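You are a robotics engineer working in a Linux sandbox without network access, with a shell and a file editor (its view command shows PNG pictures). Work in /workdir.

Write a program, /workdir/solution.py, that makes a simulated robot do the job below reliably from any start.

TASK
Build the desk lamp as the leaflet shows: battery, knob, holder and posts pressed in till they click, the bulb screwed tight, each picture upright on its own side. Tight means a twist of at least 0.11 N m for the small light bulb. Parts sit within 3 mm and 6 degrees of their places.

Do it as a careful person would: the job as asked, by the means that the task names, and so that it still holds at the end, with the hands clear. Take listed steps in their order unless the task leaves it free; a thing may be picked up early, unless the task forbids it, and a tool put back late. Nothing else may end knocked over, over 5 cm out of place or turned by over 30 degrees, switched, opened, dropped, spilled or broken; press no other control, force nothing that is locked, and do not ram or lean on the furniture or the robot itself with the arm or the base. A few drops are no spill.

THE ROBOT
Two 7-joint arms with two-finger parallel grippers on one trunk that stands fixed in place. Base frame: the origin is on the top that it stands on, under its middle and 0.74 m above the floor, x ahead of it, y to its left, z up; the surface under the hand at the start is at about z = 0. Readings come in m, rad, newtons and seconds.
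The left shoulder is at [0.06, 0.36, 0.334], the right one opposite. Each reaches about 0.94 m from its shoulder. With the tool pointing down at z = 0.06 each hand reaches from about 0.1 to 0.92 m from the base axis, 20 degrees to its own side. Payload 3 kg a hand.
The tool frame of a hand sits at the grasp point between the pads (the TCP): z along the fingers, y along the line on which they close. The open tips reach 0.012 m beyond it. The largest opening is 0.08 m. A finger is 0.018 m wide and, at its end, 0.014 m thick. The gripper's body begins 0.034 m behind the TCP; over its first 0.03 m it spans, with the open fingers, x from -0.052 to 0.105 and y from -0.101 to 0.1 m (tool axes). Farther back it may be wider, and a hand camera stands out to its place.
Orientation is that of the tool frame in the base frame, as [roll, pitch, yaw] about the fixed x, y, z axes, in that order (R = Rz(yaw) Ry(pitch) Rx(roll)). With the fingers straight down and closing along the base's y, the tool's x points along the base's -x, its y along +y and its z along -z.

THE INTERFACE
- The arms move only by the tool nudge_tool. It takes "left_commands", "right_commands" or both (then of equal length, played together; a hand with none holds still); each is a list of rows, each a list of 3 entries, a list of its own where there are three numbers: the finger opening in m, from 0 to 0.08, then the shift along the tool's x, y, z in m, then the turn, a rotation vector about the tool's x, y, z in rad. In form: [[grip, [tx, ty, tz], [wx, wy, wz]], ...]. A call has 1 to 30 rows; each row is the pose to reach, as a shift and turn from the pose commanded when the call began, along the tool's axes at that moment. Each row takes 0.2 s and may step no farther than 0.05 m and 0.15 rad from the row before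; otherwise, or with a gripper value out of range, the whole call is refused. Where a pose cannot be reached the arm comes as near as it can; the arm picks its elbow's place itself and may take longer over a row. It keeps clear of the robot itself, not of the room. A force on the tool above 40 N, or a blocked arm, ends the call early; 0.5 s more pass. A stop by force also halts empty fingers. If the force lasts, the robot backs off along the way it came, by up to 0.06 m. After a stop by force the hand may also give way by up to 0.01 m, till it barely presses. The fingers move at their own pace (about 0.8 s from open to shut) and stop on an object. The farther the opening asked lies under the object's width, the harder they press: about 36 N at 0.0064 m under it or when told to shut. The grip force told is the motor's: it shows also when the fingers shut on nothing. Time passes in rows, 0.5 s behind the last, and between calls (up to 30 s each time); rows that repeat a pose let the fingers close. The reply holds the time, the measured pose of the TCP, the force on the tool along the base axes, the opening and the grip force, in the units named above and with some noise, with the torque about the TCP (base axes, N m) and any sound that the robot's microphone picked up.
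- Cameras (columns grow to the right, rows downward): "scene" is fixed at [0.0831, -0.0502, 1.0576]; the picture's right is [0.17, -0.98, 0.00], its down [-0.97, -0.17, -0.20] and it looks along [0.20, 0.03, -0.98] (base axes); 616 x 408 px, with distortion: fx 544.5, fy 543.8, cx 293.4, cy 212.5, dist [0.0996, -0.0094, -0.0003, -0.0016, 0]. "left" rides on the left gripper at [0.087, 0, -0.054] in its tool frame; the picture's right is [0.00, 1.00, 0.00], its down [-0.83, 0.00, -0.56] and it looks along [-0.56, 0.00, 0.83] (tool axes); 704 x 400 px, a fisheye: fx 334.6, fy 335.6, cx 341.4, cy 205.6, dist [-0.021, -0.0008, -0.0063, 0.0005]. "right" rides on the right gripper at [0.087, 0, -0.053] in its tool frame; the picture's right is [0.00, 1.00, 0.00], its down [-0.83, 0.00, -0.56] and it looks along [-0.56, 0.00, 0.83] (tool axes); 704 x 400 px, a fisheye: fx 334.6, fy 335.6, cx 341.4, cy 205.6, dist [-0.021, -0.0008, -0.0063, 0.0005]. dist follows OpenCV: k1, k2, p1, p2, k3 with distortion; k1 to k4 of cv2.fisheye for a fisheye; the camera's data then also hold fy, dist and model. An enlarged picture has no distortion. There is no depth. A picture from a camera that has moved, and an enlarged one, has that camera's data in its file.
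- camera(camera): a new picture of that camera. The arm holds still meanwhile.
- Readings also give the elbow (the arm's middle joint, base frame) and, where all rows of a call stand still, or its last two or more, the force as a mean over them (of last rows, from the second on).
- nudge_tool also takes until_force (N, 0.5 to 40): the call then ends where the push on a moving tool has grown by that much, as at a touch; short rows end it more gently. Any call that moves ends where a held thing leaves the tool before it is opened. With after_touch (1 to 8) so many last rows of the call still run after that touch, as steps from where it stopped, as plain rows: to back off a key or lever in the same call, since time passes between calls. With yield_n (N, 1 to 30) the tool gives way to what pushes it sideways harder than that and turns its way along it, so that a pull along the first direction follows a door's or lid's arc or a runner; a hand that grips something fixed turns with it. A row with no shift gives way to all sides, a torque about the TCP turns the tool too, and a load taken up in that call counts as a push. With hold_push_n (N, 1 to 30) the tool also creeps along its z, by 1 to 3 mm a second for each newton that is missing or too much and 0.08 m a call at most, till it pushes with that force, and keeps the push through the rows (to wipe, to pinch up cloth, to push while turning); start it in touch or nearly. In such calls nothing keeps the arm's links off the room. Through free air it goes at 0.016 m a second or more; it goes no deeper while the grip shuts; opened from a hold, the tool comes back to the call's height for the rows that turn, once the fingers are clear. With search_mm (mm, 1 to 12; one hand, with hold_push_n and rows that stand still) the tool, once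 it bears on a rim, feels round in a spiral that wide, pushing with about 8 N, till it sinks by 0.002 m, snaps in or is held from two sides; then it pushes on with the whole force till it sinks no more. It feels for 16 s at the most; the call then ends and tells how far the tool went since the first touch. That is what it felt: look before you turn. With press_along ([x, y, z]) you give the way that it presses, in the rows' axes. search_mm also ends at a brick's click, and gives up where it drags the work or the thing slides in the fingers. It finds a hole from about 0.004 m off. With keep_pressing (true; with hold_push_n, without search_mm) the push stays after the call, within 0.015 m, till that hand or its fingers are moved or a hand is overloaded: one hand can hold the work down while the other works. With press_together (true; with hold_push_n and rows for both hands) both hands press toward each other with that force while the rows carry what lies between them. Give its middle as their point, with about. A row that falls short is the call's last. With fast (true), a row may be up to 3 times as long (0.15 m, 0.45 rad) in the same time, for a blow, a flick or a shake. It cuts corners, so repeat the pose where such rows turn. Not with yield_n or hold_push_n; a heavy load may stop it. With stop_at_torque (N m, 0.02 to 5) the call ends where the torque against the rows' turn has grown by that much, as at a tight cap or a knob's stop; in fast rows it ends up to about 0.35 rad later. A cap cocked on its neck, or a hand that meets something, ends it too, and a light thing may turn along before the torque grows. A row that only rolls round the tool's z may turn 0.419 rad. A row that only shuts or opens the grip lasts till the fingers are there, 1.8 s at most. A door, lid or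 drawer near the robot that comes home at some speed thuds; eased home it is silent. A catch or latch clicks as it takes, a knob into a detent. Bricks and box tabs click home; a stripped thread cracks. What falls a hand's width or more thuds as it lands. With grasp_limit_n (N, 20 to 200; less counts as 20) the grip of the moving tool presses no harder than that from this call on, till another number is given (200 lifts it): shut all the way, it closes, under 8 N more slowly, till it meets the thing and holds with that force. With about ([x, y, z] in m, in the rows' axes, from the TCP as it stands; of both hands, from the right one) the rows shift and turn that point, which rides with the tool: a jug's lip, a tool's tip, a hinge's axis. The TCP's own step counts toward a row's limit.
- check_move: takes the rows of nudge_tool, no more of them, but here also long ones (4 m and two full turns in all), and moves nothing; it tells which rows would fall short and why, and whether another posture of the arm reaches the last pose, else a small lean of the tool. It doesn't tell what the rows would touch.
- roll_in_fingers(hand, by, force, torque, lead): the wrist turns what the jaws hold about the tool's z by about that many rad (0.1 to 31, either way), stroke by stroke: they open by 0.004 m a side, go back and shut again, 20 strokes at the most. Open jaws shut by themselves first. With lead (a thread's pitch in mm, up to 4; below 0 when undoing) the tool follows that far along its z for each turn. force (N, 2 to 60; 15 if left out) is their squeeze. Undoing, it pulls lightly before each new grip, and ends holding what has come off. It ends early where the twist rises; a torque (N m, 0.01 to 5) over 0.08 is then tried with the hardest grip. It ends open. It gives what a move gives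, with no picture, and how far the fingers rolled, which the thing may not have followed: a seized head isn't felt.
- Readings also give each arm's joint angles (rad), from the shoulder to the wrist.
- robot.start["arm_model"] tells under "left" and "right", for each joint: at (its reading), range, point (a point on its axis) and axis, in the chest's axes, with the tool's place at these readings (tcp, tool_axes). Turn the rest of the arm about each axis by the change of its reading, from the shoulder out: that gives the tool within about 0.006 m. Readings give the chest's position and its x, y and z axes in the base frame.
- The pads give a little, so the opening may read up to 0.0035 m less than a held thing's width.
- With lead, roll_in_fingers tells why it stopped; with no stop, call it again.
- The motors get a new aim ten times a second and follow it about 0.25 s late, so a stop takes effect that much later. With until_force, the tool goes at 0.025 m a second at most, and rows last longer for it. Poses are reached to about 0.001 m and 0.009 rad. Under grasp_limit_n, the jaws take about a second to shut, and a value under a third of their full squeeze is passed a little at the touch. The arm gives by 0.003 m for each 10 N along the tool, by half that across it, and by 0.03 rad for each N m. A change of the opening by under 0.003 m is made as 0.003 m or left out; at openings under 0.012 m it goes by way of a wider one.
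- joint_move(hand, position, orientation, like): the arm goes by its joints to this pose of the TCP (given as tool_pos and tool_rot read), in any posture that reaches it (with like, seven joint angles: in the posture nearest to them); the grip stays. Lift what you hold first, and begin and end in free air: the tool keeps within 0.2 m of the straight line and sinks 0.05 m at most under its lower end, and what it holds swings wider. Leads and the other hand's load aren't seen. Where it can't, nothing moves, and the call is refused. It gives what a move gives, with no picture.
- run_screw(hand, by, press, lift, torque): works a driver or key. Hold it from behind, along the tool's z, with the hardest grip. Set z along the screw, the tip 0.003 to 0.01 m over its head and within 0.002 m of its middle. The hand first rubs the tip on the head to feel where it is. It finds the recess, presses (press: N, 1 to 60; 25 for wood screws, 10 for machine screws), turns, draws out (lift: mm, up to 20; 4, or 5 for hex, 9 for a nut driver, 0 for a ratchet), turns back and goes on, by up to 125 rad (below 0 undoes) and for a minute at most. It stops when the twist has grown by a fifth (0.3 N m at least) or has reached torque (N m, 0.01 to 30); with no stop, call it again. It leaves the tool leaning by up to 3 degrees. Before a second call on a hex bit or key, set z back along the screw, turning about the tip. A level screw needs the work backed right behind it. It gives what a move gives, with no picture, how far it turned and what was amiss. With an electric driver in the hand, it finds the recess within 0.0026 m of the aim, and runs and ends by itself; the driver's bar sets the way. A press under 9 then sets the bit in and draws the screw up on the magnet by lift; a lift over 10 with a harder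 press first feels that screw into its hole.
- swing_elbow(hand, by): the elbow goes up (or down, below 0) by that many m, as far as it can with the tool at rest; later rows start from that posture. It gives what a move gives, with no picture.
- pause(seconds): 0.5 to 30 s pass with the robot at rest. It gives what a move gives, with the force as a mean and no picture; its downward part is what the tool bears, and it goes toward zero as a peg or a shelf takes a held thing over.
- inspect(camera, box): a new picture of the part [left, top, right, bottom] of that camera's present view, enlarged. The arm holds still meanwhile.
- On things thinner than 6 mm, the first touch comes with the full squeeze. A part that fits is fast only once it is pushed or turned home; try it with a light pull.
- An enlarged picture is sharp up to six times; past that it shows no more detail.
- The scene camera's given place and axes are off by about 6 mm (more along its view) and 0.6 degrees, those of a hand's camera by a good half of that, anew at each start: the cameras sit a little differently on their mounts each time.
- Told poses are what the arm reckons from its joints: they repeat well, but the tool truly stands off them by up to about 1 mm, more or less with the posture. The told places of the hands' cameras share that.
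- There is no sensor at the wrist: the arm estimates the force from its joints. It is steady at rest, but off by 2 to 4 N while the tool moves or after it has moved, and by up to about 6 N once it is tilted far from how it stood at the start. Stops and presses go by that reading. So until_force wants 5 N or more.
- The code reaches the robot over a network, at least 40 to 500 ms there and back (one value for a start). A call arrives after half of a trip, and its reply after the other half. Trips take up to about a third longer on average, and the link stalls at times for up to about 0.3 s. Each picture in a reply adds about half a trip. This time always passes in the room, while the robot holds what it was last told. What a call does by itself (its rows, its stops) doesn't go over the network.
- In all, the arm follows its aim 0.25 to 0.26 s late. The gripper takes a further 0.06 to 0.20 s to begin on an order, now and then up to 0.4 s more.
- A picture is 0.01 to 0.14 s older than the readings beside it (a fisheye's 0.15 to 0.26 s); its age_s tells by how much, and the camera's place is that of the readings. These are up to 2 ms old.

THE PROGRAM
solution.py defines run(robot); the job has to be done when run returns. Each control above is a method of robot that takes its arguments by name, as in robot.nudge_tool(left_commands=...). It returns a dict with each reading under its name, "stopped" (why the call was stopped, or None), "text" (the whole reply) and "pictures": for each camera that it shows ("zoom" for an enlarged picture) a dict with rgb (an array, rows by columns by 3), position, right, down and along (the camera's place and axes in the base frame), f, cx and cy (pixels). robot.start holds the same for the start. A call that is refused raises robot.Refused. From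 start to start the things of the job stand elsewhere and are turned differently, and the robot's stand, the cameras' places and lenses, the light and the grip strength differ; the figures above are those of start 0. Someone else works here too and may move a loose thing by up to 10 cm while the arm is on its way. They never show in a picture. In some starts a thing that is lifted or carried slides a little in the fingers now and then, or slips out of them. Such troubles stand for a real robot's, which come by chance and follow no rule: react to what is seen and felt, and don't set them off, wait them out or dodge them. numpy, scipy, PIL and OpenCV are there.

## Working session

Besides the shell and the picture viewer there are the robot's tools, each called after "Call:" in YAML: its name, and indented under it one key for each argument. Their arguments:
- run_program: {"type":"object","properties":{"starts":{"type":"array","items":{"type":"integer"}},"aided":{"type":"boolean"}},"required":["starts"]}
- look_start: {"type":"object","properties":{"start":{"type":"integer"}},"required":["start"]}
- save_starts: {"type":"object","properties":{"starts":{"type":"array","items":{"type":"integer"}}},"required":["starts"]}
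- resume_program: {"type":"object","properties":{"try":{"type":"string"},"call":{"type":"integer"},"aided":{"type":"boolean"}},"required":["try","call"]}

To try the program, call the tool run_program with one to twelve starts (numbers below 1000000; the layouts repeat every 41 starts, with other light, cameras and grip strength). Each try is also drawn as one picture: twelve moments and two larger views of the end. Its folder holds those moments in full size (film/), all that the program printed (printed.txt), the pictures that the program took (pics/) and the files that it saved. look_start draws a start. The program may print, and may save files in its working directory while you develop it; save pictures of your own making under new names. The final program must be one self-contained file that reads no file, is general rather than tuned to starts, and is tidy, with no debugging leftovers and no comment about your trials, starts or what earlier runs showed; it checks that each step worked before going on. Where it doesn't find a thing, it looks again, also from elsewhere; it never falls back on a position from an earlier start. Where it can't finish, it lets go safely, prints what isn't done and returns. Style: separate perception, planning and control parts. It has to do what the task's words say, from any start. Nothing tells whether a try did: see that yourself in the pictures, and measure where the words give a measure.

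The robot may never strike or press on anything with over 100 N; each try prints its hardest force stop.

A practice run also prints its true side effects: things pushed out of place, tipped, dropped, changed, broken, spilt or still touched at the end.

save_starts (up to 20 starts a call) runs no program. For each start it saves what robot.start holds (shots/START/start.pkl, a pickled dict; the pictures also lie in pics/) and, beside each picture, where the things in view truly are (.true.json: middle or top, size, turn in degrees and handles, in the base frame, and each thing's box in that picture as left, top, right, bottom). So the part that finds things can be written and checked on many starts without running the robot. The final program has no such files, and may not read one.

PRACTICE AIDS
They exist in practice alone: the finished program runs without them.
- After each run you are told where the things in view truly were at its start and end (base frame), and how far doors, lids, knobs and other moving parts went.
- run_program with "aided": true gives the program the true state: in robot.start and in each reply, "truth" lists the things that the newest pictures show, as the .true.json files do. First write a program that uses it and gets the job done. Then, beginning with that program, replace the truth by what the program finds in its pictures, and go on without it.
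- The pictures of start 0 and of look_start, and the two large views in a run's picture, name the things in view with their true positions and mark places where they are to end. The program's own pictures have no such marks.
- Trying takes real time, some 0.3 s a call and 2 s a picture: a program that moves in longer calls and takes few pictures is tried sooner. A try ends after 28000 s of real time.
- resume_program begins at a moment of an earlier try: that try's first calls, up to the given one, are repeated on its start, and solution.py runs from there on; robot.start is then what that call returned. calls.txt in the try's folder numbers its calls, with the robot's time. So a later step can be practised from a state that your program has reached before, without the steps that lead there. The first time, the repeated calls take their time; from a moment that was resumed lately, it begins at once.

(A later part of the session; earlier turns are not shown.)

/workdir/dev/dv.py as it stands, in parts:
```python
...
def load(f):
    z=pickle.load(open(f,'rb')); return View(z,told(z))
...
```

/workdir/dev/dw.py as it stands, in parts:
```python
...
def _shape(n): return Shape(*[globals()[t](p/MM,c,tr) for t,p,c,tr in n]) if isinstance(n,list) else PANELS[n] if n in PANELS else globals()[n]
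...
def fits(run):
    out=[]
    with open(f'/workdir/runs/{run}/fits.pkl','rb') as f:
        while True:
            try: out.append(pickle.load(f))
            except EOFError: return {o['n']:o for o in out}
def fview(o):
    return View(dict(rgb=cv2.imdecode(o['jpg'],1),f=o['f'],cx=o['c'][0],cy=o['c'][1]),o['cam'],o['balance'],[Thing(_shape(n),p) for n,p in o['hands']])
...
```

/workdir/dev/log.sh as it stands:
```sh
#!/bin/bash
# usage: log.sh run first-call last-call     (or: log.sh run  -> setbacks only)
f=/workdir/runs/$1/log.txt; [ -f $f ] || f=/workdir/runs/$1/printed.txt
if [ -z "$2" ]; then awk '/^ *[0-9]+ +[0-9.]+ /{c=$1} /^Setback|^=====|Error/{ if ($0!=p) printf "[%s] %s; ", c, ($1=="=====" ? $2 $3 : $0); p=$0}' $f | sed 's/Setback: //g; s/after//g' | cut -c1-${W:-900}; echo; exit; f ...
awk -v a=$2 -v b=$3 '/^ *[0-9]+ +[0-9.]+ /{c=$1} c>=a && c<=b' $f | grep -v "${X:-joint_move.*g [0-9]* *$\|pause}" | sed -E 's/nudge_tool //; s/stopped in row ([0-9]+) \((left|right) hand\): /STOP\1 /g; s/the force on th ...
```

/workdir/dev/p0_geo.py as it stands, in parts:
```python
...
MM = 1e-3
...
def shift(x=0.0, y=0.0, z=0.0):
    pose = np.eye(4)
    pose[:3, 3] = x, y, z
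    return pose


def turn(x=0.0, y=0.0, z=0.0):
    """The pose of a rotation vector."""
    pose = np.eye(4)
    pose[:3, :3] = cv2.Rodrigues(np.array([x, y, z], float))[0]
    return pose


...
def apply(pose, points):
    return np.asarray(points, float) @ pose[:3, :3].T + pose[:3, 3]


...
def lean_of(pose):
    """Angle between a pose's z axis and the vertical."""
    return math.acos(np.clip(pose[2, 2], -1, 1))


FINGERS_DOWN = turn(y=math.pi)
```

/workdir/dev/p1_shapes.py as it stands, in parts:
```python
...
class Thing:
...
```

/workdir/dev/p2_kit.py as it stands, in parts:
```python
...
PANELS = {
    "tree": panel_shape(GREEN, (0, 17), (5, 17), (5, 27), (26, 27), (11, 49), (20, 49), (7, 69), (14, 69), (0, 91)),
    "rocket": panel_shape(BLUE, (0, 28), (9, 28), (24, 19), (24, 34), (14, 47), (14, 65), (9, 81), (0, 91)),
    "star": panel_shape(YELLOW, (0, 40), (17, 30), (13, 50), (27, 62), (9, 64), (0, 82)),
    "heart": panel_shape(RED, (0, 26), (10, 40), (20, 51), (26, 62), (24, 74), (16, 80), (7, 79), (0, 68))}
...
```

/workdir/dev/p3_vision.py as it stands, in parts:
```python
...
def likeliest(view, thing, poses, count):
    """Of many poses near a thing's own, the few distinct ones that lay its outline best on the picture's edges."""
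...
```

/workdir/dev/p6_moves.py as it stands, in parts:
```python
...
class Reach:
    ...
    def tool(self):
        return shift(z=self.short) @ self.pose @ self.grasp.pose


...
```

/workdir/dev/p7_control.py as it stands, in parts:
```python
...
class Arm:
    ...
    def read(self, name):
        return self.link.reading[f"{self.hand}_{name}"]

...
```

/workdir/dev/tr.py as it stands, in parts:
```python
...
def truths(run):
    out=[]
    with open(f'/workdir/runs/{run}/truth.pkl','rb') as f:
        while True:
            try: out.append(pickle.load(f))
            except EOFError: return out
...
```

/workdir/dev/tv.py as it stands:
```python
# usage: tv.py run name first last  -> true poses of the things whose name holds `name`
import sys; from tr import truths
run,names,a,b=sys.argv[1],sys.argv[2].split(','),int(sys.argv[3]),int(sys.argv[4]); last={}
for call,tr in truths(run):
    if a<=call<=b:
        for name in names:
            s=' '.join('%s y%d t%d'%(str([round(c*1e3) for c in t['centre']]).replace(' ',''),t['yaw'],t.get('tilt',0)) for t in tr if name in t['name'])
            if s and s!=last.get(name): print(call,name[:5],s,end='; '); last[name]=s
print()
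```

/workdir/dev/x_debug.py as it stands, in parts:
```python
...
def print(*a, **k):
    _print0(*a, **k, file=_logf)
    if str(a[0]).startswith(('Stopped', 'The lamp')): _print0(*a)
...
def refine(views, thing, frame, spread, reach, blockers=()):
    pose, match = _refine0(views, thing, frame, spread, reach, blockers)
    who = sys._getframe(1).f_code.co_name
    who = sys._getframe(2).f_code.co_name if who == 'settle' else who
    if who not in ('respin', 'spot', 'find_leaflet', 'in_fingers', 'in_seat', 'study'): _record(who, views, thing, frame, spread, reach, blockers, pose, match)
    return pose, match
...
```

```bash
cd /workdir/dev; X='joint_move.*g [0-9]* *$\|pause\|home_in\|find_mout' W=160 ./log.sh 032_start14 70 237 | grep -v travel | head -60; python3 tv.py 032_start14 batt,base 85 237 | cut -c1-1500
```

```text
 fit 10 (call 71) locate BATTERY match 0.76 moved [-0.98 0.6 0.8 -2.8 2.5 -2.6]
 72 160.9 close_on left [163.8 -141.7 50. ] F [-1.3 1.3 1. ] Mz 0.08 w 38.1 g 0 rows 1 [-0.6 -0.83 23.9 -0.5 -4.0 1.9] {'uf': 8.0} 
 74 165.4 close_on left [163.3 -142.2 15. ] F [-0.4 -1.4 2.8] Mz 0.06 w 38.1 g 0 rows 12 [0.41 0.1 34.7 -0.5 -4.0 1.9] {'uf': 8.0} 
 75 166.7 close_on left [163.4 -142.2 15.2] F [-0.2 -1.5 3. ] Mz 0.06 w 26.1 g 28 rows 1 [-0. -0. 0. -0. 0. 0.] 
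 77 169.6 pick left [163.3 -141. 60. ] F [-0.4 -0.3 1. ] Mz 0.14 w 26.1 g 28 rows 4 [-0.18 0.0 -45. -0. 0. 0. ] 
 fit 11 (call 83) locate BASE match 0.83 moved [-0.47 0.3 0.0 -0.6 -1.9 -0.0]
 fit 12 (call 84) gauge BATTERY match 0.77 moved [0.34 -0.0 0.1 -0.2 1.9 -10.5]
 85 185.1 line_up left [278.5 87.9 60.7] F [-0.2 0.4 1.6] Mz -0.12 w 26.1 g 28 rows 1 [-0.96 -0.0 17.0 1.5 -1.4 12.3] {'uf': 8.0} 
 fit 13 (call 87) locate BASE match 0.81 moved [0.31 0.2 -0.0 -0.6 -1.9 0.3]
 fit 14 (call 88) gauge BATTERY match 0.77 moved [-0.03 -0.0 0.0 -0.5 0.2 -0.7]
 89 188.8 line_up left [277.6 88. 52.3] F [-0.3 -0.1 -0.6] Mz 0.02 w 26.1 g 27 rows 1 [0.3 -0.35 8.1 2.0 -1.7 3.7] {'uf': 8.0} 
 96 198.8 lower left [278.7 89. 44.2] F [-0.2 1. 2.2] Mz 0.04 w 25.8 g 28 rows 10 [0.05 -0.0 14. 0. -0. 0. ] {'uf': 8.0} STOP4 force
 108 215.9 lower left [279.2 88.2 43.8] F [-1. 0.7 -0.4] Mz 0.13 w 25.8 g 28 rows 10 [-0.26 -0.0 14. 0. -0. 0. ] {'uf': 8.0} STOP5 force
 116 227.0 lower left [277.3 88.4 44. ] F [-0.5 0.2 1.6] Mz -0.02 w 25.8 g 28 rows 10 [0.05 -0.0 14. 0. -0. 0. ] {'uf': 8.0} STOP4 force
 126 241.2 lower left [278.4 87.5 43.6] F [-0.4 1.3 0.1] Mz 0.20 w 25.8 g 28 rows 10 [0.05 -0.0 14. 0. -0. 0. ] {'uf': 8.0} STOP5 force
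 132 249.2 lower left [278.5 88.9 43.9] F [0. -1.1 3.1] Mz 0.10 w 25.8 g 28 rows 10 [0.05 -0.0 14. 0. -0. 0. ] {'uf': 8.0} STOP4 force
 138 257.1 lower left [280.2 88.2 43.7] F [-1.1 -1.3 -0.4] Mz 0.05 w 25.8 g 28 rows 10 [0.05 -0.0 14. 0. -0. 0. ] {'uf': 8.0} STOP4 force
 146 268.1 lower left [277.3 87.8 43.8] F [-0.6 -0.5 0.4] Mz 0.12 w 25.8 g 28 rows 10 [0.05 -0.0 14. 0. -0. 0. ] {'uf': 8.0} STOP4 force
 156 282.5 lower left [278.8 88.1 44. ] F [-4.9 2.5 11.2] Mz 0.05 w 25.8 g 28 rows 10 [0.05 -0.0 14. 0. -0. 0. ] {'uf': 8.0} STOP6 force
 158 284.8 relax left [278.8 88.1 44. ] F [-1.6 -1. 1.2] Mz 0.07 w 25.8 g 28 rows 1 [0. -0. 0. 0. -0. 0.] 
 159 286.2 draw_back left [278.3 91. 43.9] F [-1.1 -2.4 2.7] Mz 0.11 w 25.8 g 28 rows 3 [2.4 -0.01 0. 0. -0. 0. ] 
 160 289.4 insert left [277.9 90. 39.6] F [-0.8 -0.5 3. ] Mz 0.09 w 26.4 g 28 rows 15 [0. -0.08 21.5 0. -0. 0. ] {'uf': 32.0} STOP12 force
 162 291.6 relax left [277.9 90. 39.6] F [-1. 0.4 2. ] Mz 0.10 w 26.1 g 28 rows 1 [-0. -0. 0. -0. 0. 0.] 
 fit 15 (call 164) gauge BATTERY match 0.75 moved [1.02 -0.3 -3.8 -38.7 5.0 14.7]
 165 294.8 insert left [279. 91. 51.6] F [-1.2 -0.4 -0.2] Mz 0.02 w 26.1 g 28 rows 1 [-0.06 0.0 -12.9 -0. 0. 0. ] 
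Setback: the battery didn't go in
 fit 16 (call 170) locate BASE match 0.78 moved [-0.93 1.1 0.2 -0.0 -1.4 -8.5]
 fit 17 (call 171) gauge BATTERY match 0.76 moved [-0.19 0.1 0.2 -5.6 -3.2 -4.4]
 172 308.6 line_up left [278.2 88.9 57.1] F [0.9 -0.1 1.1] Mz -0.04 w 26.1 g 28 rows 1 [0.96 0.1 18.5 4.8 4.6 12.9] {'uf': 8.0} 
 fit 18 (call 174) locate BASE match 0.81 moved [0.1 0.12 0.2 0.7 -2.6 0.0]
 fit 19 (call 175) gauge BATTERY match 0.76 moved [-0.04 0.0 -0. -2.2 -0.2 -1.6]
 176 312.5 line_up left [277.6 88.8 49.3] F [0.4 -0.3 0.4] Mz -0.01 w 26.1 g 28 rows 1 [0.3 0.02 8.1 5.8 3.3 5.5] {'uf': 8.0} 
 183 322.7 lower left [277.9 89.5 40.5] F [-0.6 1.8 0.4] Mz 0.09 w 26.1 g 28 rows 8 [0.04 0.4 10.9 -0. -0. -0. ] {'uf': 8.0} STOP3 force
 195 340.0 lower left [278.3 89.1 40.7] F [-0.4 0.8 1.7] Mz 0.02 w 26.1 g 28 rows 8 [0.04 0.4 10.9 -0. -0. -0. ] {'uf': 8.0} STOP5 force
 207 357.2 lower left [277.2 89.2 40.5] F [0.8 -0.9 2.4] Mz -0.02 w 26.1 g 28 rows 8 [0.04 0.4 10.9 -0. -0. -0. ] {'uf': 8.0} STOP5 force
 213 365.9 lower left [277.8 88.7 38.8] F [-0.9 0.4 3.6] Mz 0.19 w 26.1 g 28 rows 8 [0.04 0.4 10.9 -0. -0. -0. ] {'uf': 8.0} STOP7 force
 215 368.1 relax left [277.8 88.7 38.8] F [-1. 0.3 3.6] Mz 0.20 w 26.1 g 29 rows 1 [0. 0. 0. 0. 0. -0.] 
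 216 369.5 draw_back left [277.9 89.7 39.1] F [-1.6 -2.2 3.8] Mz 0.19 w 26.1 g 28 rows 3 [2.4 -0.01 -0.0 0. 0. -0. ] 
 217 372.3 insert left [277.8 89.7 33.2] F [-1.7 0. 4.3] Mz 0.03 w 26.1 g 28 rows 12 [0.05 0.6 17.0 0. 0. -0. ] {'uf': 19.2} STOP10 force
 219 374.6 relax left [278.2 91.2 33.5] F [-0.5 -2. 1.5] Mz -0.13 w 26.1 g 28 rows 1 [0.7 0.19 -0.1 4.0 0.1 5. ] 
 fit 20 (call 221) gauge BATTERY match 0.53 moved [0.23 0.0 0.1 9.0 1.7 -0.0]
 222 378.0 let_go left [278.6 91.2 34. ] F [0.7 0.2 2.1] Mz 0.09 w 37.2 g 0 rows 1 [0. 0. 0. 0. 0. 0.] 
 223 379.4 let_go left [279. 91.6 93.6] F [1.5 -0.8 -1.4] Mz 0.04 w 36.9 g 0 rows 3 [-0.3 -2.08 -59.9 0. 0. 0. ] 
 225 381.6 return_to left [277.5 90. 93.1] F [1.4 0. -0.6] Mz 0.16 w 36.9 g 0 rows 1 [-1.12 -1.0 0.0 -13.0 -0.0 -2. ] 
 fit 21 (call 227) locate BASE match 0.75 moved [2.47 0.4 0.0 1.8 -0.9 -13.9]
 228 384.4 press_home left [275.9 88.9 89.3] F [-0.3 0.7 0.8] Mz -0.05 w 36.9 g 0 rows 1 [-1.24 -1.7 3.8 1.0 -1.8 5.0] 
 229 385.8 press_home left [276.1 88.9 89.3] F [-0.4 0.7 1.2] Mz -0.05 w 0.0 g 22 rows 1 [0. 0. -0. 0. -0. 0.] 
 231 389.9 press_home left [276.2 89. 50.5] F [-0.4 -0.8 2.5] Mz 0.12 w 0.0 g 22 rows 2 [0.13 1.1 42.1 0.9 -1.1 -3.9] {'uf': 8.0} {'heard': 'snap'} STOP2 force
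 232 391.7 draw_back left [275.8 93.6 50.5] F [0.7 -1.7 0.4] Mz -0.03 w 0.0 g 22 rows 5 [4.8 0.06 -0.0 -0. -0. -0. ] 
 234 395.2 press_home left [275.7 93.6 50.2] F [-1.2 0.5 4.4] Mz 0.14 w 0.0 g 21 rows 8 [0.25 1.0 13.9 -0. -0. -0. ] {'uf': 32.0} STOP8 force
 235 396.6 press_home left [275.7 93.3 100.4] F [-1.3 0.6 0.1] Mz 0.04 w 0.0 g 22 rows 3 [-0.2 -1.13 -49.9 -0. -0. 0. ] 
 236 398.0 press_home left [275.7 93.3 100. ] F [-1.3 0.7 0. ] Mz 0.04 w 39.9 g 0 rows 1 [-0. -0. 0. -0. -0. 0.] 
 fit 22 (call 238) locate BASE match 0.80 moved [0.11 -0.2 0.1 0.4 -1.4 -0.3]
 fit 23 (call 239) confirm BATTERY match 0.70 moved [-0.45 0.4 0.8 -0.2 -10.4 1.6]
===== knob after call 239 cpu 52 real 466
85 batt [278,89,54] y-90 t0; 85 base [336,65,18] y-90 t0; 89 batt [277,89,46] y-90 t0; 91 batt [278,89,46] y-90 t0; 92 batt [278,89,40] y-90 t0; 94 batt [278,90,40] y-90 t0; 96 batt [278,90,38] y-90 t0; 97 batt [278,90,43] y-90 t0; 99 batt [278,89,46] y-90 t0; 100 batt [278,89,40] y-90 t0; 102 batt [279,89,40] y-90 t0; 104 batt [279,90,40] y-90 t0; 108 batt [279,89,38] y-90 t0; 109 batt [279,89,43] y-90 t0; 111 batt [277,89,46] y-90 t0; 112 batt [277,89,40] y-90 t0; 116 batt [277,89,38] y-90 t0; 117 batt [277,90,43] y-90 t0; 118 batt [277,89,43] y-90 t0; 119 batt [278,88,46] y-90 t0; 120 batt [278,88,40] y-90 t0; 122 batt [278,89,40] y-90 t0; 124 batt [278,88,40] y-90 t0; 125 batt [278,88,41] y-90 t0; 126 batt [278,89,38] y-90 t1; 126 base [336,64,18] y-89 t0; 127 batt [278,88,43] y-90 t1; 128 batt [278,89,42] y-90 t1; 129 batt [278,90,46] y-90 t1; 130 batt [278,90,40] y-90 t1; 132 batt [278,90,38] y-90 t0; 133 batt [278,90,43] y-90 t0; 135 batt [280,89,47] y-90 t0; 136 batt [280,89,41] y-90 t0; 138 batt [280,89,38] y-90 t0; 139 batt [280,90,43] y-90 t0; 141 batt [276,88,46] y-90 t0; 142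 batt [276,89,40] y-90 t0; 143 batt [276,88,40] y-90 t0; 144 batt [276,89,40] y-90 t0; 145 batt [277,89,40] y-90 t0; 146 batt [277,89,38] y-90 t0; 147 batt [277,89,43] y-90 t0; 149 batt [278,90,46] y-90 t0; 150 batt [278,90,40] y-90 t0; 152 batt [278,89,41] y-90 t0; 155 batt [278,89,40] y-90 t0; 156 batt [278,89,38] y-90 t0; 156 base [336,65,18] y-90 t0; 159 batt [278,92,38] y-90 t0; 159 base 
```

```bash
cd /workdir/dev; python3 dw.py 032_start4 "[91,94,95]" 3 600; sed -n 60,125p p9_build.py
```

```text
            if part.fit != "slide":
                self.scout.gauge(arm.hand)
            distance, angle = gap(self.over(self.reach.short), self.reach.tool)
            if distance > 0.008 or angle > 0.1:
                return False
            if arm.steer(self.over(part.entry + height), until_force=TOUCH):
                arm.rise(0.02)
                raise Setback(f"the {part.name} met something over its seat")
        return True

    def lower(self):
        """Lowers the part till it bears: slowly through the mouth and over the last stretch."""
        entry, end = self.part.entry, self.reach.short - 0.002
        self.arm.home_in(self.over(entry + 0.002), self.arm.load.pose[:3, 3])
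        heights = [*np.arange(entry + 0.001, entry - 0.004, -0.0012), *np.arange(entry - 0.005, 0.012, -0.008),
                   *np.arange(min(entry - 0.005, 0.01), end, -0.002), end]
        for _ in range(3):
            rest = [self.over(height) for height in heights if height < self.proud or height == end]
            if not self.arm.play(rest, until_force=TOUCH) or self.part.fit != "slide" or self.on_rim or self.proud < self.HOME:
                return

    def find_mouth(self):
        """Lowers the part; as long as it lands on the rim, lifts it and tries a little aside."""
        self.lower()
        for x, y in self.PECKS:
            if not self.on_rim:
                return
            self.arm.rise(0.005)
            self.aside = (2 * x if self.part.fit == "slide" else x, y)
            self.lower()

    def draw_back(self, distance):
        if distance:
            self.arm.glide(shift(*-distance * self.place[:3, 0]) @ self.arm.aim, 0.001)

    def insert(self, feel):
        """Lowers the part and presses what has to click; with `feel`, it rubs round on the rim for the way in."""
        arm, fit, short = self.arm, self.part.fit, self.reach.short
        self.find_mouth()
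        if feel and fit in ("click", "loose") and self.on_rim:
            arm.play([arm.aim] * 5, hold_push_n=12.0, search_mm=2.5, press_along=(-arm.pose[2, :3]).tolist())
        if fit == "click" and not self.clicked:
            arm.relax()
            self.draw_back(self.part.draw)
            arm.glide(shift(z=short - 0.012 - self.proud) @ arm.aim, 0.0015, until_force=self.PRESS * (0.6 if short else 1))
        arm.relax()
        if fit in ("click", "loose") and not self.clicked:
            self.scout.gauge(arm.hand)
        still_out = {"click": self.part.entry - 0.0015, "screw": 0.011, "slide": 0.012, "loose": 0.004}[fit]
        if self.proud > still_out and not (fit == "click" and self.clicked):
            arm.rise(self.part.entry + 0.012 - self.proud)
            raise Setback(f"the {self.part.name} didn't go in")

    def release(self):
        self.tool, self.fast = self.arm.aim, self.part.fit in ("slide", "loose") or self.part.fit == "click" and self.clicked
        self.world.put(self.part.name, Thing(self.part.shape, self.place), "base")
        self.arm.let_go(self.reach.grasp.opening, shift(z=0.06) @ self.tool)

    def over_globe(self, height=0.0):
        """The tool pose, upright and turned as the hand is now, from which the bulb is screwed."""
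        x, y, z = apply(self.place, (0, 0, 0.048 + height))
        return flat_pose(x, y, yaw_of(self.arm.pose @ FINGERS_DOWN), z) @ FINGERS_DOWN

    def come_to_globe(self, height=0.0):
        if self.arm.steer(self.over_globe(height), until_force=2 * TOUCH):
            self.arm.rise(0.05)
```

View /workdir/tmp/a.png

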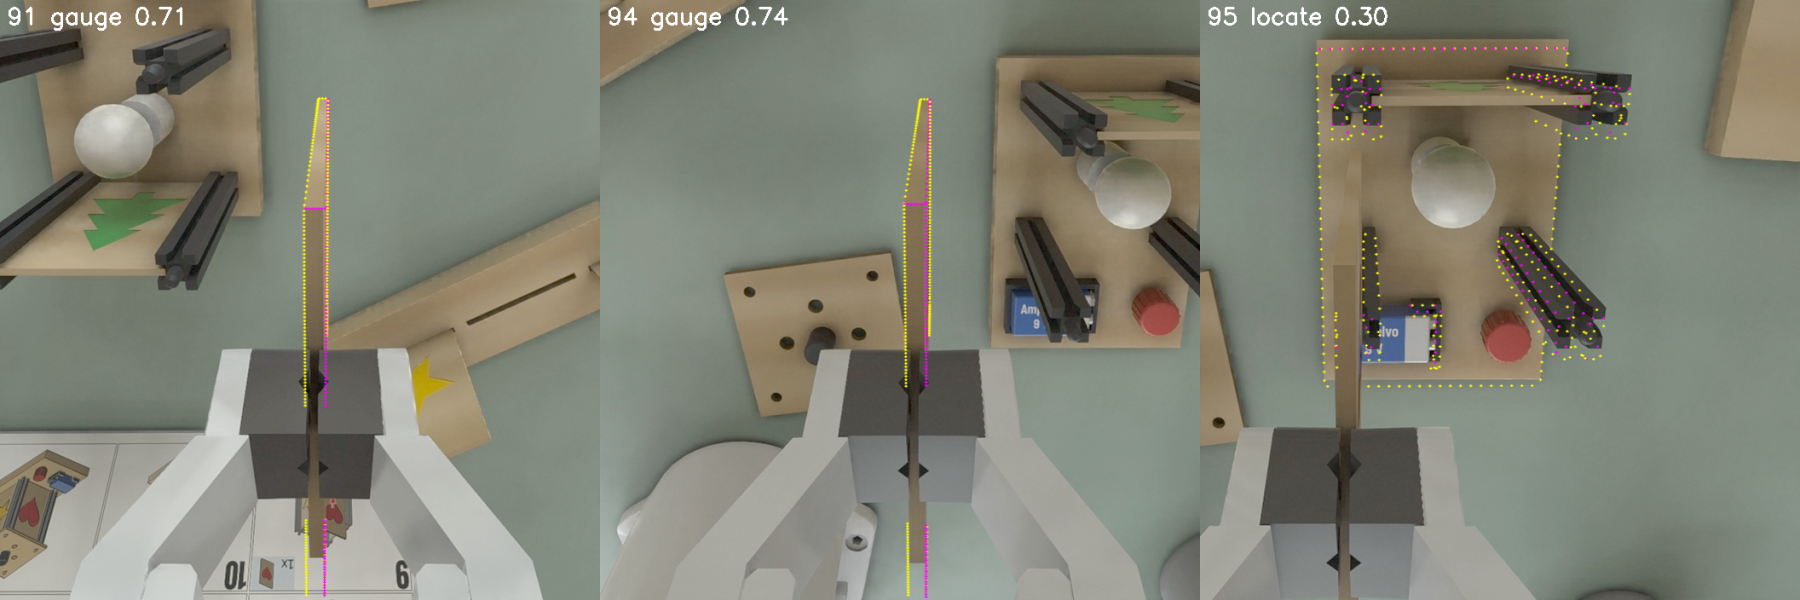

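```bash
cd /workdir/dev; cat tr.py; cat > t_panel.py <<'E'
exec(open('dw.py').read().split("if __name__")[0])
from tr import truths
import os
def cases(pattern='0[23][2789]_start*'):
    for d in sorted(glob.glob('/workdir/runs/'+pattern)):
        run=os.path.basename(d)
        if not os.path.exists(d+'/fits.pkl') or not os.path.exists(d+'/truth.pkl'): continue
        T=list(truths(run))
        for n,o in fits(run).items():
            if o['who']=='gauge' and isinstance(o['shape'],str) and (o['shape'] in PANELS):
                ts=[t for c,tr in T if c<=o['call'] for t in tr if o['shape'] in t['name']]
                yield run,n,o,ts[-1]
if __name__=='__main__':
    C=[]
    for run,n,o,t in cases():
        S=_shape(o['shape']); true=np.array(t['centre']); est=apply(o['pose'],S.middle); pri=apply(o['prior'],S.middle)
        C.append((run,n,o,t))
        if abs(true-pri).max()>.0025 or abs(true-est).max()>.002: print(run,n,o['shape'],'lean %.2f'%lean_of(o['tool']@FINGERS_DOWN),'slid',(true-pri)*1e3,'err',(est-true)*1e3,'tilt',t['tilt'],'est %.1f'%math.degrees(lean_of(o['pose'])),'m %.2f'%o['match'])
    print(len(C)); pickle.dump(C,open('/tmp/panel_cases.pkl','wb'))
E
OMP_NUM_THREADS=1 python3 t_panel.py
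```

```text
import pickle,sys,numpy as np
def truths(run):
    out=[]
    with open(f'/workdir/runs/{run}/truth.pkl','rb') as f:
        while True:
            try: out.append(pickle.load(f))
            except EOFError: return out
if __name__=='__main__':
  for run in sys.argv[1:]:
    T=truths(run); last={}; ev={}
    for call,tr in T:
        things=tr if isinstance(tr,list) else tr.get('things',tr)
        for t in things:
            n=t['name']
            if 'post' in n: continue
            c=np.array(t.get('centre',t.get('top',[0,0,0])))*1e3
            if n in last and np.linalg.norm(c-last[n])>3: ev.setdefault(n,[]).append('%d:%s'%(call,c.round().astype(int).tolist()))
            elif n not in last: ev.setdefault(n,[]).append('%d:%s'%(call,c.round().astype(int).tolist()))
            else: continue
            last[n]=c
    print('--',run)
    for n,e in ev.items():
        if len(e)>1: print(' ',n[:22],' '.join(e[:3]).replace(', ',','),'...',e[-1].replace(', ',',') if len(e)>3 else '')
028_start14 82 rocket lean 0.26 slid [  0.64  -0.06 -17.95] err [-1.13 -0.15  4.04] tilt 0 est 0.8 m 0.74
028_start14 84 rocket lean 0.28 slid [ 0.09  0.83 -6.85] err [ 0.83 -0.94 -0.3 ] tilt 1 est 0.8 m 0.78
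032_start17 73 tree lean 0.00 slid [ -0.18  -0.15 -15.62] err [-0.01  0.24  0.97] tilt 1 est 1.5 m 0.74
032_start4 91 rocket lean 0.26 slid [  1.64   0.03 -16.9 ] err [-3.54  0.07 12.35] tilt 1 est 2.6 m 0.71
032_start4 94 rocket lean 0.31 slid [ -3.61   0.13 -12.96] err [ 2.1  -0.38  9.78] tilt 0 est 0.8 m 0.74
032_start4 96 rocket lean 0.32 slid [  2.61  -0.56 -10.01] err [-2.55  0.48  9.92] tilt 1 est 0.1 m 0.77
93
```

```bash
cd /workdir/dev; cat > /tmp/t9.py <<'E'
exec(open('dw.py').read().split("if __name__")[0])
C=pickle.load(open('/tmp/panel_cases.pkl','rb'))
for run,n,o,t in C:
    S=_shape(o['shape']); true=np.array(t['centre'])
    if abs(true-apply(o['prior'],S.middle)).max()<.012 and n!=82 or run[:3]=='027': continue
    v=fview(o); tool=o['tool']; print(run,n)
    # the best match at each depth
    for dz in range(-2,28,2):
        start=shift(z=-dz*MM)@o['prior']
        local=inv(tool)@start; step=.011
        sw=np.array([turn(y=k*step/2) for k in range(-14,15)]); sl=np.array([shift(x*MM/2) for x in range(-10,11)])
        p=likeliest(v,Thing(S,start),(tool@sl[:,None]@sw@local).reshape(-1,4,4),1)[0]
        p,m=refine([v],Thing(S,p),tool,(0.002,.4*MM,.0003,.012,.05,.02,0),.001)
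        print('   dz %d m %.3f err'%(dz,m),(apply(p,S.middle)-true)*1e3,'lean %.1f'%math.degrees(lean_of(p)))
E
OMP_NUM_THREADS=1 python3 /tmp/t9.py
```

```text
028_start14 82
   dz -2 m 0.517 err [-2.74  0.07 20.2 ] lean 1.6
   dz 0 m 0.524 err [-1.92 -0.01 17.87] lean 2.0
   dz 2 m 0.536 err [-3.95  0.16 17.05] lean 1.0
   dz 4 m 0.587 err [-4.32  0.06 15.34] lean 2.0
   dz 6 m 0.704 err [-4.    0.05 13.34] lean 2.1
   dz 8 m 0.721 err [-3.3   0.14 11.09] lean 1.8
   dz 10 m 0.728 err [-2.6   0.05  8.83] lean 1.5
   dz 12 m 0.729 err [-1.9  -0.04  6.56] lean 1.2
   dz 14 m 0.740 err [-1.21 -0.14  4.3 ] lean 0.9
   dz 16 m 0.560 err [-2.06 -0.13  3.03] lean 2.2
   dz 18 m 0.718 err [ 0.18 -0.34 -0.21] lean 0.4
   dz 20 m 0.678 err [ 4.08 -0.7  -2.47] lean 2.5
   dz 22 m 0.626 err [ 1.6  -0.54 -4.78] lean 0.5
   dz 24 m 0.531 err [ 2.3  -0.52 -7.09] lean 0.9
   dz 26 m 0.467 err [-0.99 -0.21 -6.7 ] lean 3.4
028_start18 82
   dz -2 m 0.833 err [0.04 1.41 2.35] lean 0.8
   dz 0 m 0.833 err [0.02 0.33 0.52] lean 0.3
   dz 2 m 0.819 err [-0.   -0.83 -1.4 ] lean 0.8
   dz 4 m 0.687 err [-0.09 -2.09 -3.45] lean 1.6
   dz 6 m 0.653 err [-0.18 -3.29 -5.43] lean 2.3
   dz 8 m 0.562 err [ 0.05  0.11 -7.4 ] lean 3.7
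   dz 10 m 0.527 err [ 0.01 -0.29 -9.37] lean 4.1
   dz 12 m 0.462 err [ -0.17  -0.87 -11.37] lean 4.3
   dz 14 m 0.468 err [ -0.19  -1.33 -13.36] lean 4.6
   dz 16 m 0.470 err [ -0.2   -1.9  -15.33] lean 4.8
   dz 18 m 0.355 err [ -0.1   -0.15 -17.39] lean 2.8
   dz 20 m 0.517 err [ -0.36  -3.35 -19.31] lean 4.7
   dz 22 m 0.462 err [ -0.51  -3.92 -21.29] lean 4.9
   dz 24 m 0.465 err [ -0.64  -4.63 -23.27] lean 4.9
   dz 26 m 0.464 err [ -0.71  -6.11 -25.35] lean 3.9
028_start9 82
   dz -2 m 0.903 err [-0.18 -0.4   2.17] lean 0.4
   dz 0 m 0.901 err [ 0.4  -0.26  0.11] lean 0.2
   dz 2 m 0.899 err [ 0.96 -0.13 -2.06] lean 0.4
   dz 4 m 0.880 err [ 1.73  0.04 -4.4 ] lean 0.8
   dz 6 m 0.827 err [ 2.51  0.17 -6.72] lean 1.1
   dz 8 m 0.726 err [ 3.22  0.28 -9.01] lean 1.5
   dz 10 m 0.733 err [-0.34 -0.59 -8.87] lean 3.2
   dz 12 m 0.610 err [ -0.16  -0.58 -10.85] lean 3.4
   dz 14 m 0.565 err [  0.28  -0.52 -12.96] lean 3.4
   dz 16 m 0.530 err [  0.54  -0.5  -14.94] lean 3.5
   dz 18 m 0.458 err [  4.1    0.76 -19.01] lean 0.3
   dz 20 m 0.471 err [  0.37  -0.57 -18.47] lean 4.5
   dz 22 m 0.437 err [  0.85  -0.44 -20.59] lean 4.4
   dz 24 m 0.429 err [  1.31   0.11 -22.78] lean 4.2
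   dz 26 m 0.412 err [  1.45   0.15 -24.67] lean 4.5
032_start17 73
   dz -2 m 0.601 err [ 1.93 -0.3  17.65] lean 2.5
   dz 0 m 0.595 err [ 1.02 -0.03 15.7 ] lean 3.4
   dz 2 m 0.646 err [-0.08  0.28 13.72] lean 4.3
   dz 4 m 0.608 err [-0.41  0.37 11.73] lean 3.9
   dz 6 m 0.526 err [ 2.28 -0.4   9.73] lean 1.2
   dz 8 m 0.611 err [ 1.36 -0.17  7.65] lean 0.7
   dz 10 m 0.646 err [ 2.19 -0.3   5.65] lean 2.7
   dz 12 m 0.721 err [ 1.2  -0.19  3.61] lean 2.2
   dz 14 m 0.744 err [0.34 0.12 1.6 ] lean 1.7
   dz 16 m 0.832 err [-0.52  0.41 -0.33] lean 1.2
   dz 18 m 0.753 err [-1.43  0.7  -2.34] lean 0.7
   dz 20 m 0.671 err [-7.66  2.54 -4.18] lean 4.1
   dz 22 m 0.677 err [-0.59  0.46 -6.2 ] lean 3.5
   dz 24 m 0.737 err [-4.11  1.57 -8.38] lean 0.6
   dz 26 m 0.621 err [ -1.44   0.67 -10.17] lean 3.9
032_start4 91
   dz -2 m 0.521 err [-0.6   0.01 18.12] lean 2.6
   dz 0 m 0.514 err [-2.6  0.1 17.2] lean 0.3
   dz 2 m 0.574 err [-4.26  0.23 16.26] lean 2.6
   dz 4 m 0.688 err [-4.09  0.2  14.26] lean 2.8
   dz 6 m 0.713 err [-3.5   0.14 12.06] lean 2.6
   dz 8 m 0.726 err [-2.92  0.14  9.86] lean 2.3
   dz 10 m 0.686 err [-2.31  0.12  7.68] lean 2.1
   dz 12 m 0.567 err [-1.1   0.06  5.49] lean 2.4
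   dz 14 m 0.675 err [-4.66  0.09  3.29] lean 1.3
   dz 16 m 0.704 err [-1.33 -0.04  0.94] lean 0.7
   dz 18 m 0.695 err [ 0.02 -0.16 -1.17] lean 1.2
   dz 20 m 0.693 err [ 0.61 -0.24 -3.39] lean 0.9
   dz 22 m 0.681 err [ 1.2  -0.32 -5.62] lean 0.7
   dz 24 m 0.627 err [ 1.79 -0.27 -7.85] lean 0.5
   dz 26 m 0.569 err [  2.39  -0.28 -10.1 ] lean 0.2
032_start4 94
   dz -2 m 0.690 err [ 3.34 -0.44 15.1 ] lean 1.3
   dz 0 m 0.698 err [ 2.86 -0.41 12.93] lean 1.1
   dz 2 m 0.708 err [ 2.36 -0.38 10.75] lean 0.9
   dz 4 m 0.730 err [ 1.85 -0.35  8.53] lean 0.7
   dz 6 m 0.602 err [ 1.35 -0.33  6.32] lean 0.5
   dz 8 m 0.534 err [ 4.08 -0.43  6.15] lean 3.8
   dz 10 m 0.697 err [ 3.1  -0.42  3.64] lean 3.0
   dz 12 m 0.645 err [-0.13 -0.3  -0.28] lean 0.3
   dz 14 m 0.567 err [-0.64 -0.32 -2.54] lean 0.5
   dz 16 m 0.534 err [ 1.91 -0.38 -2.72] lean 2.7
   dz 18 m 0.497 err [ 2.91 -0.42 -3.81] lean 4.1
   dz 20 m 0.505 err [ 2.98 -0.42 -5.62] lean 4.5
   dz 22 m 0.492 err [ 2.48 -0.4  -7.79] lean 4.3
   dz 24 m 0.507 err [ 2.32 -0.39 -9.74] lean 4.4
   dz 26 m 0.480 err [  1.34  -0.39 -12.3 ] lean 3.7
```

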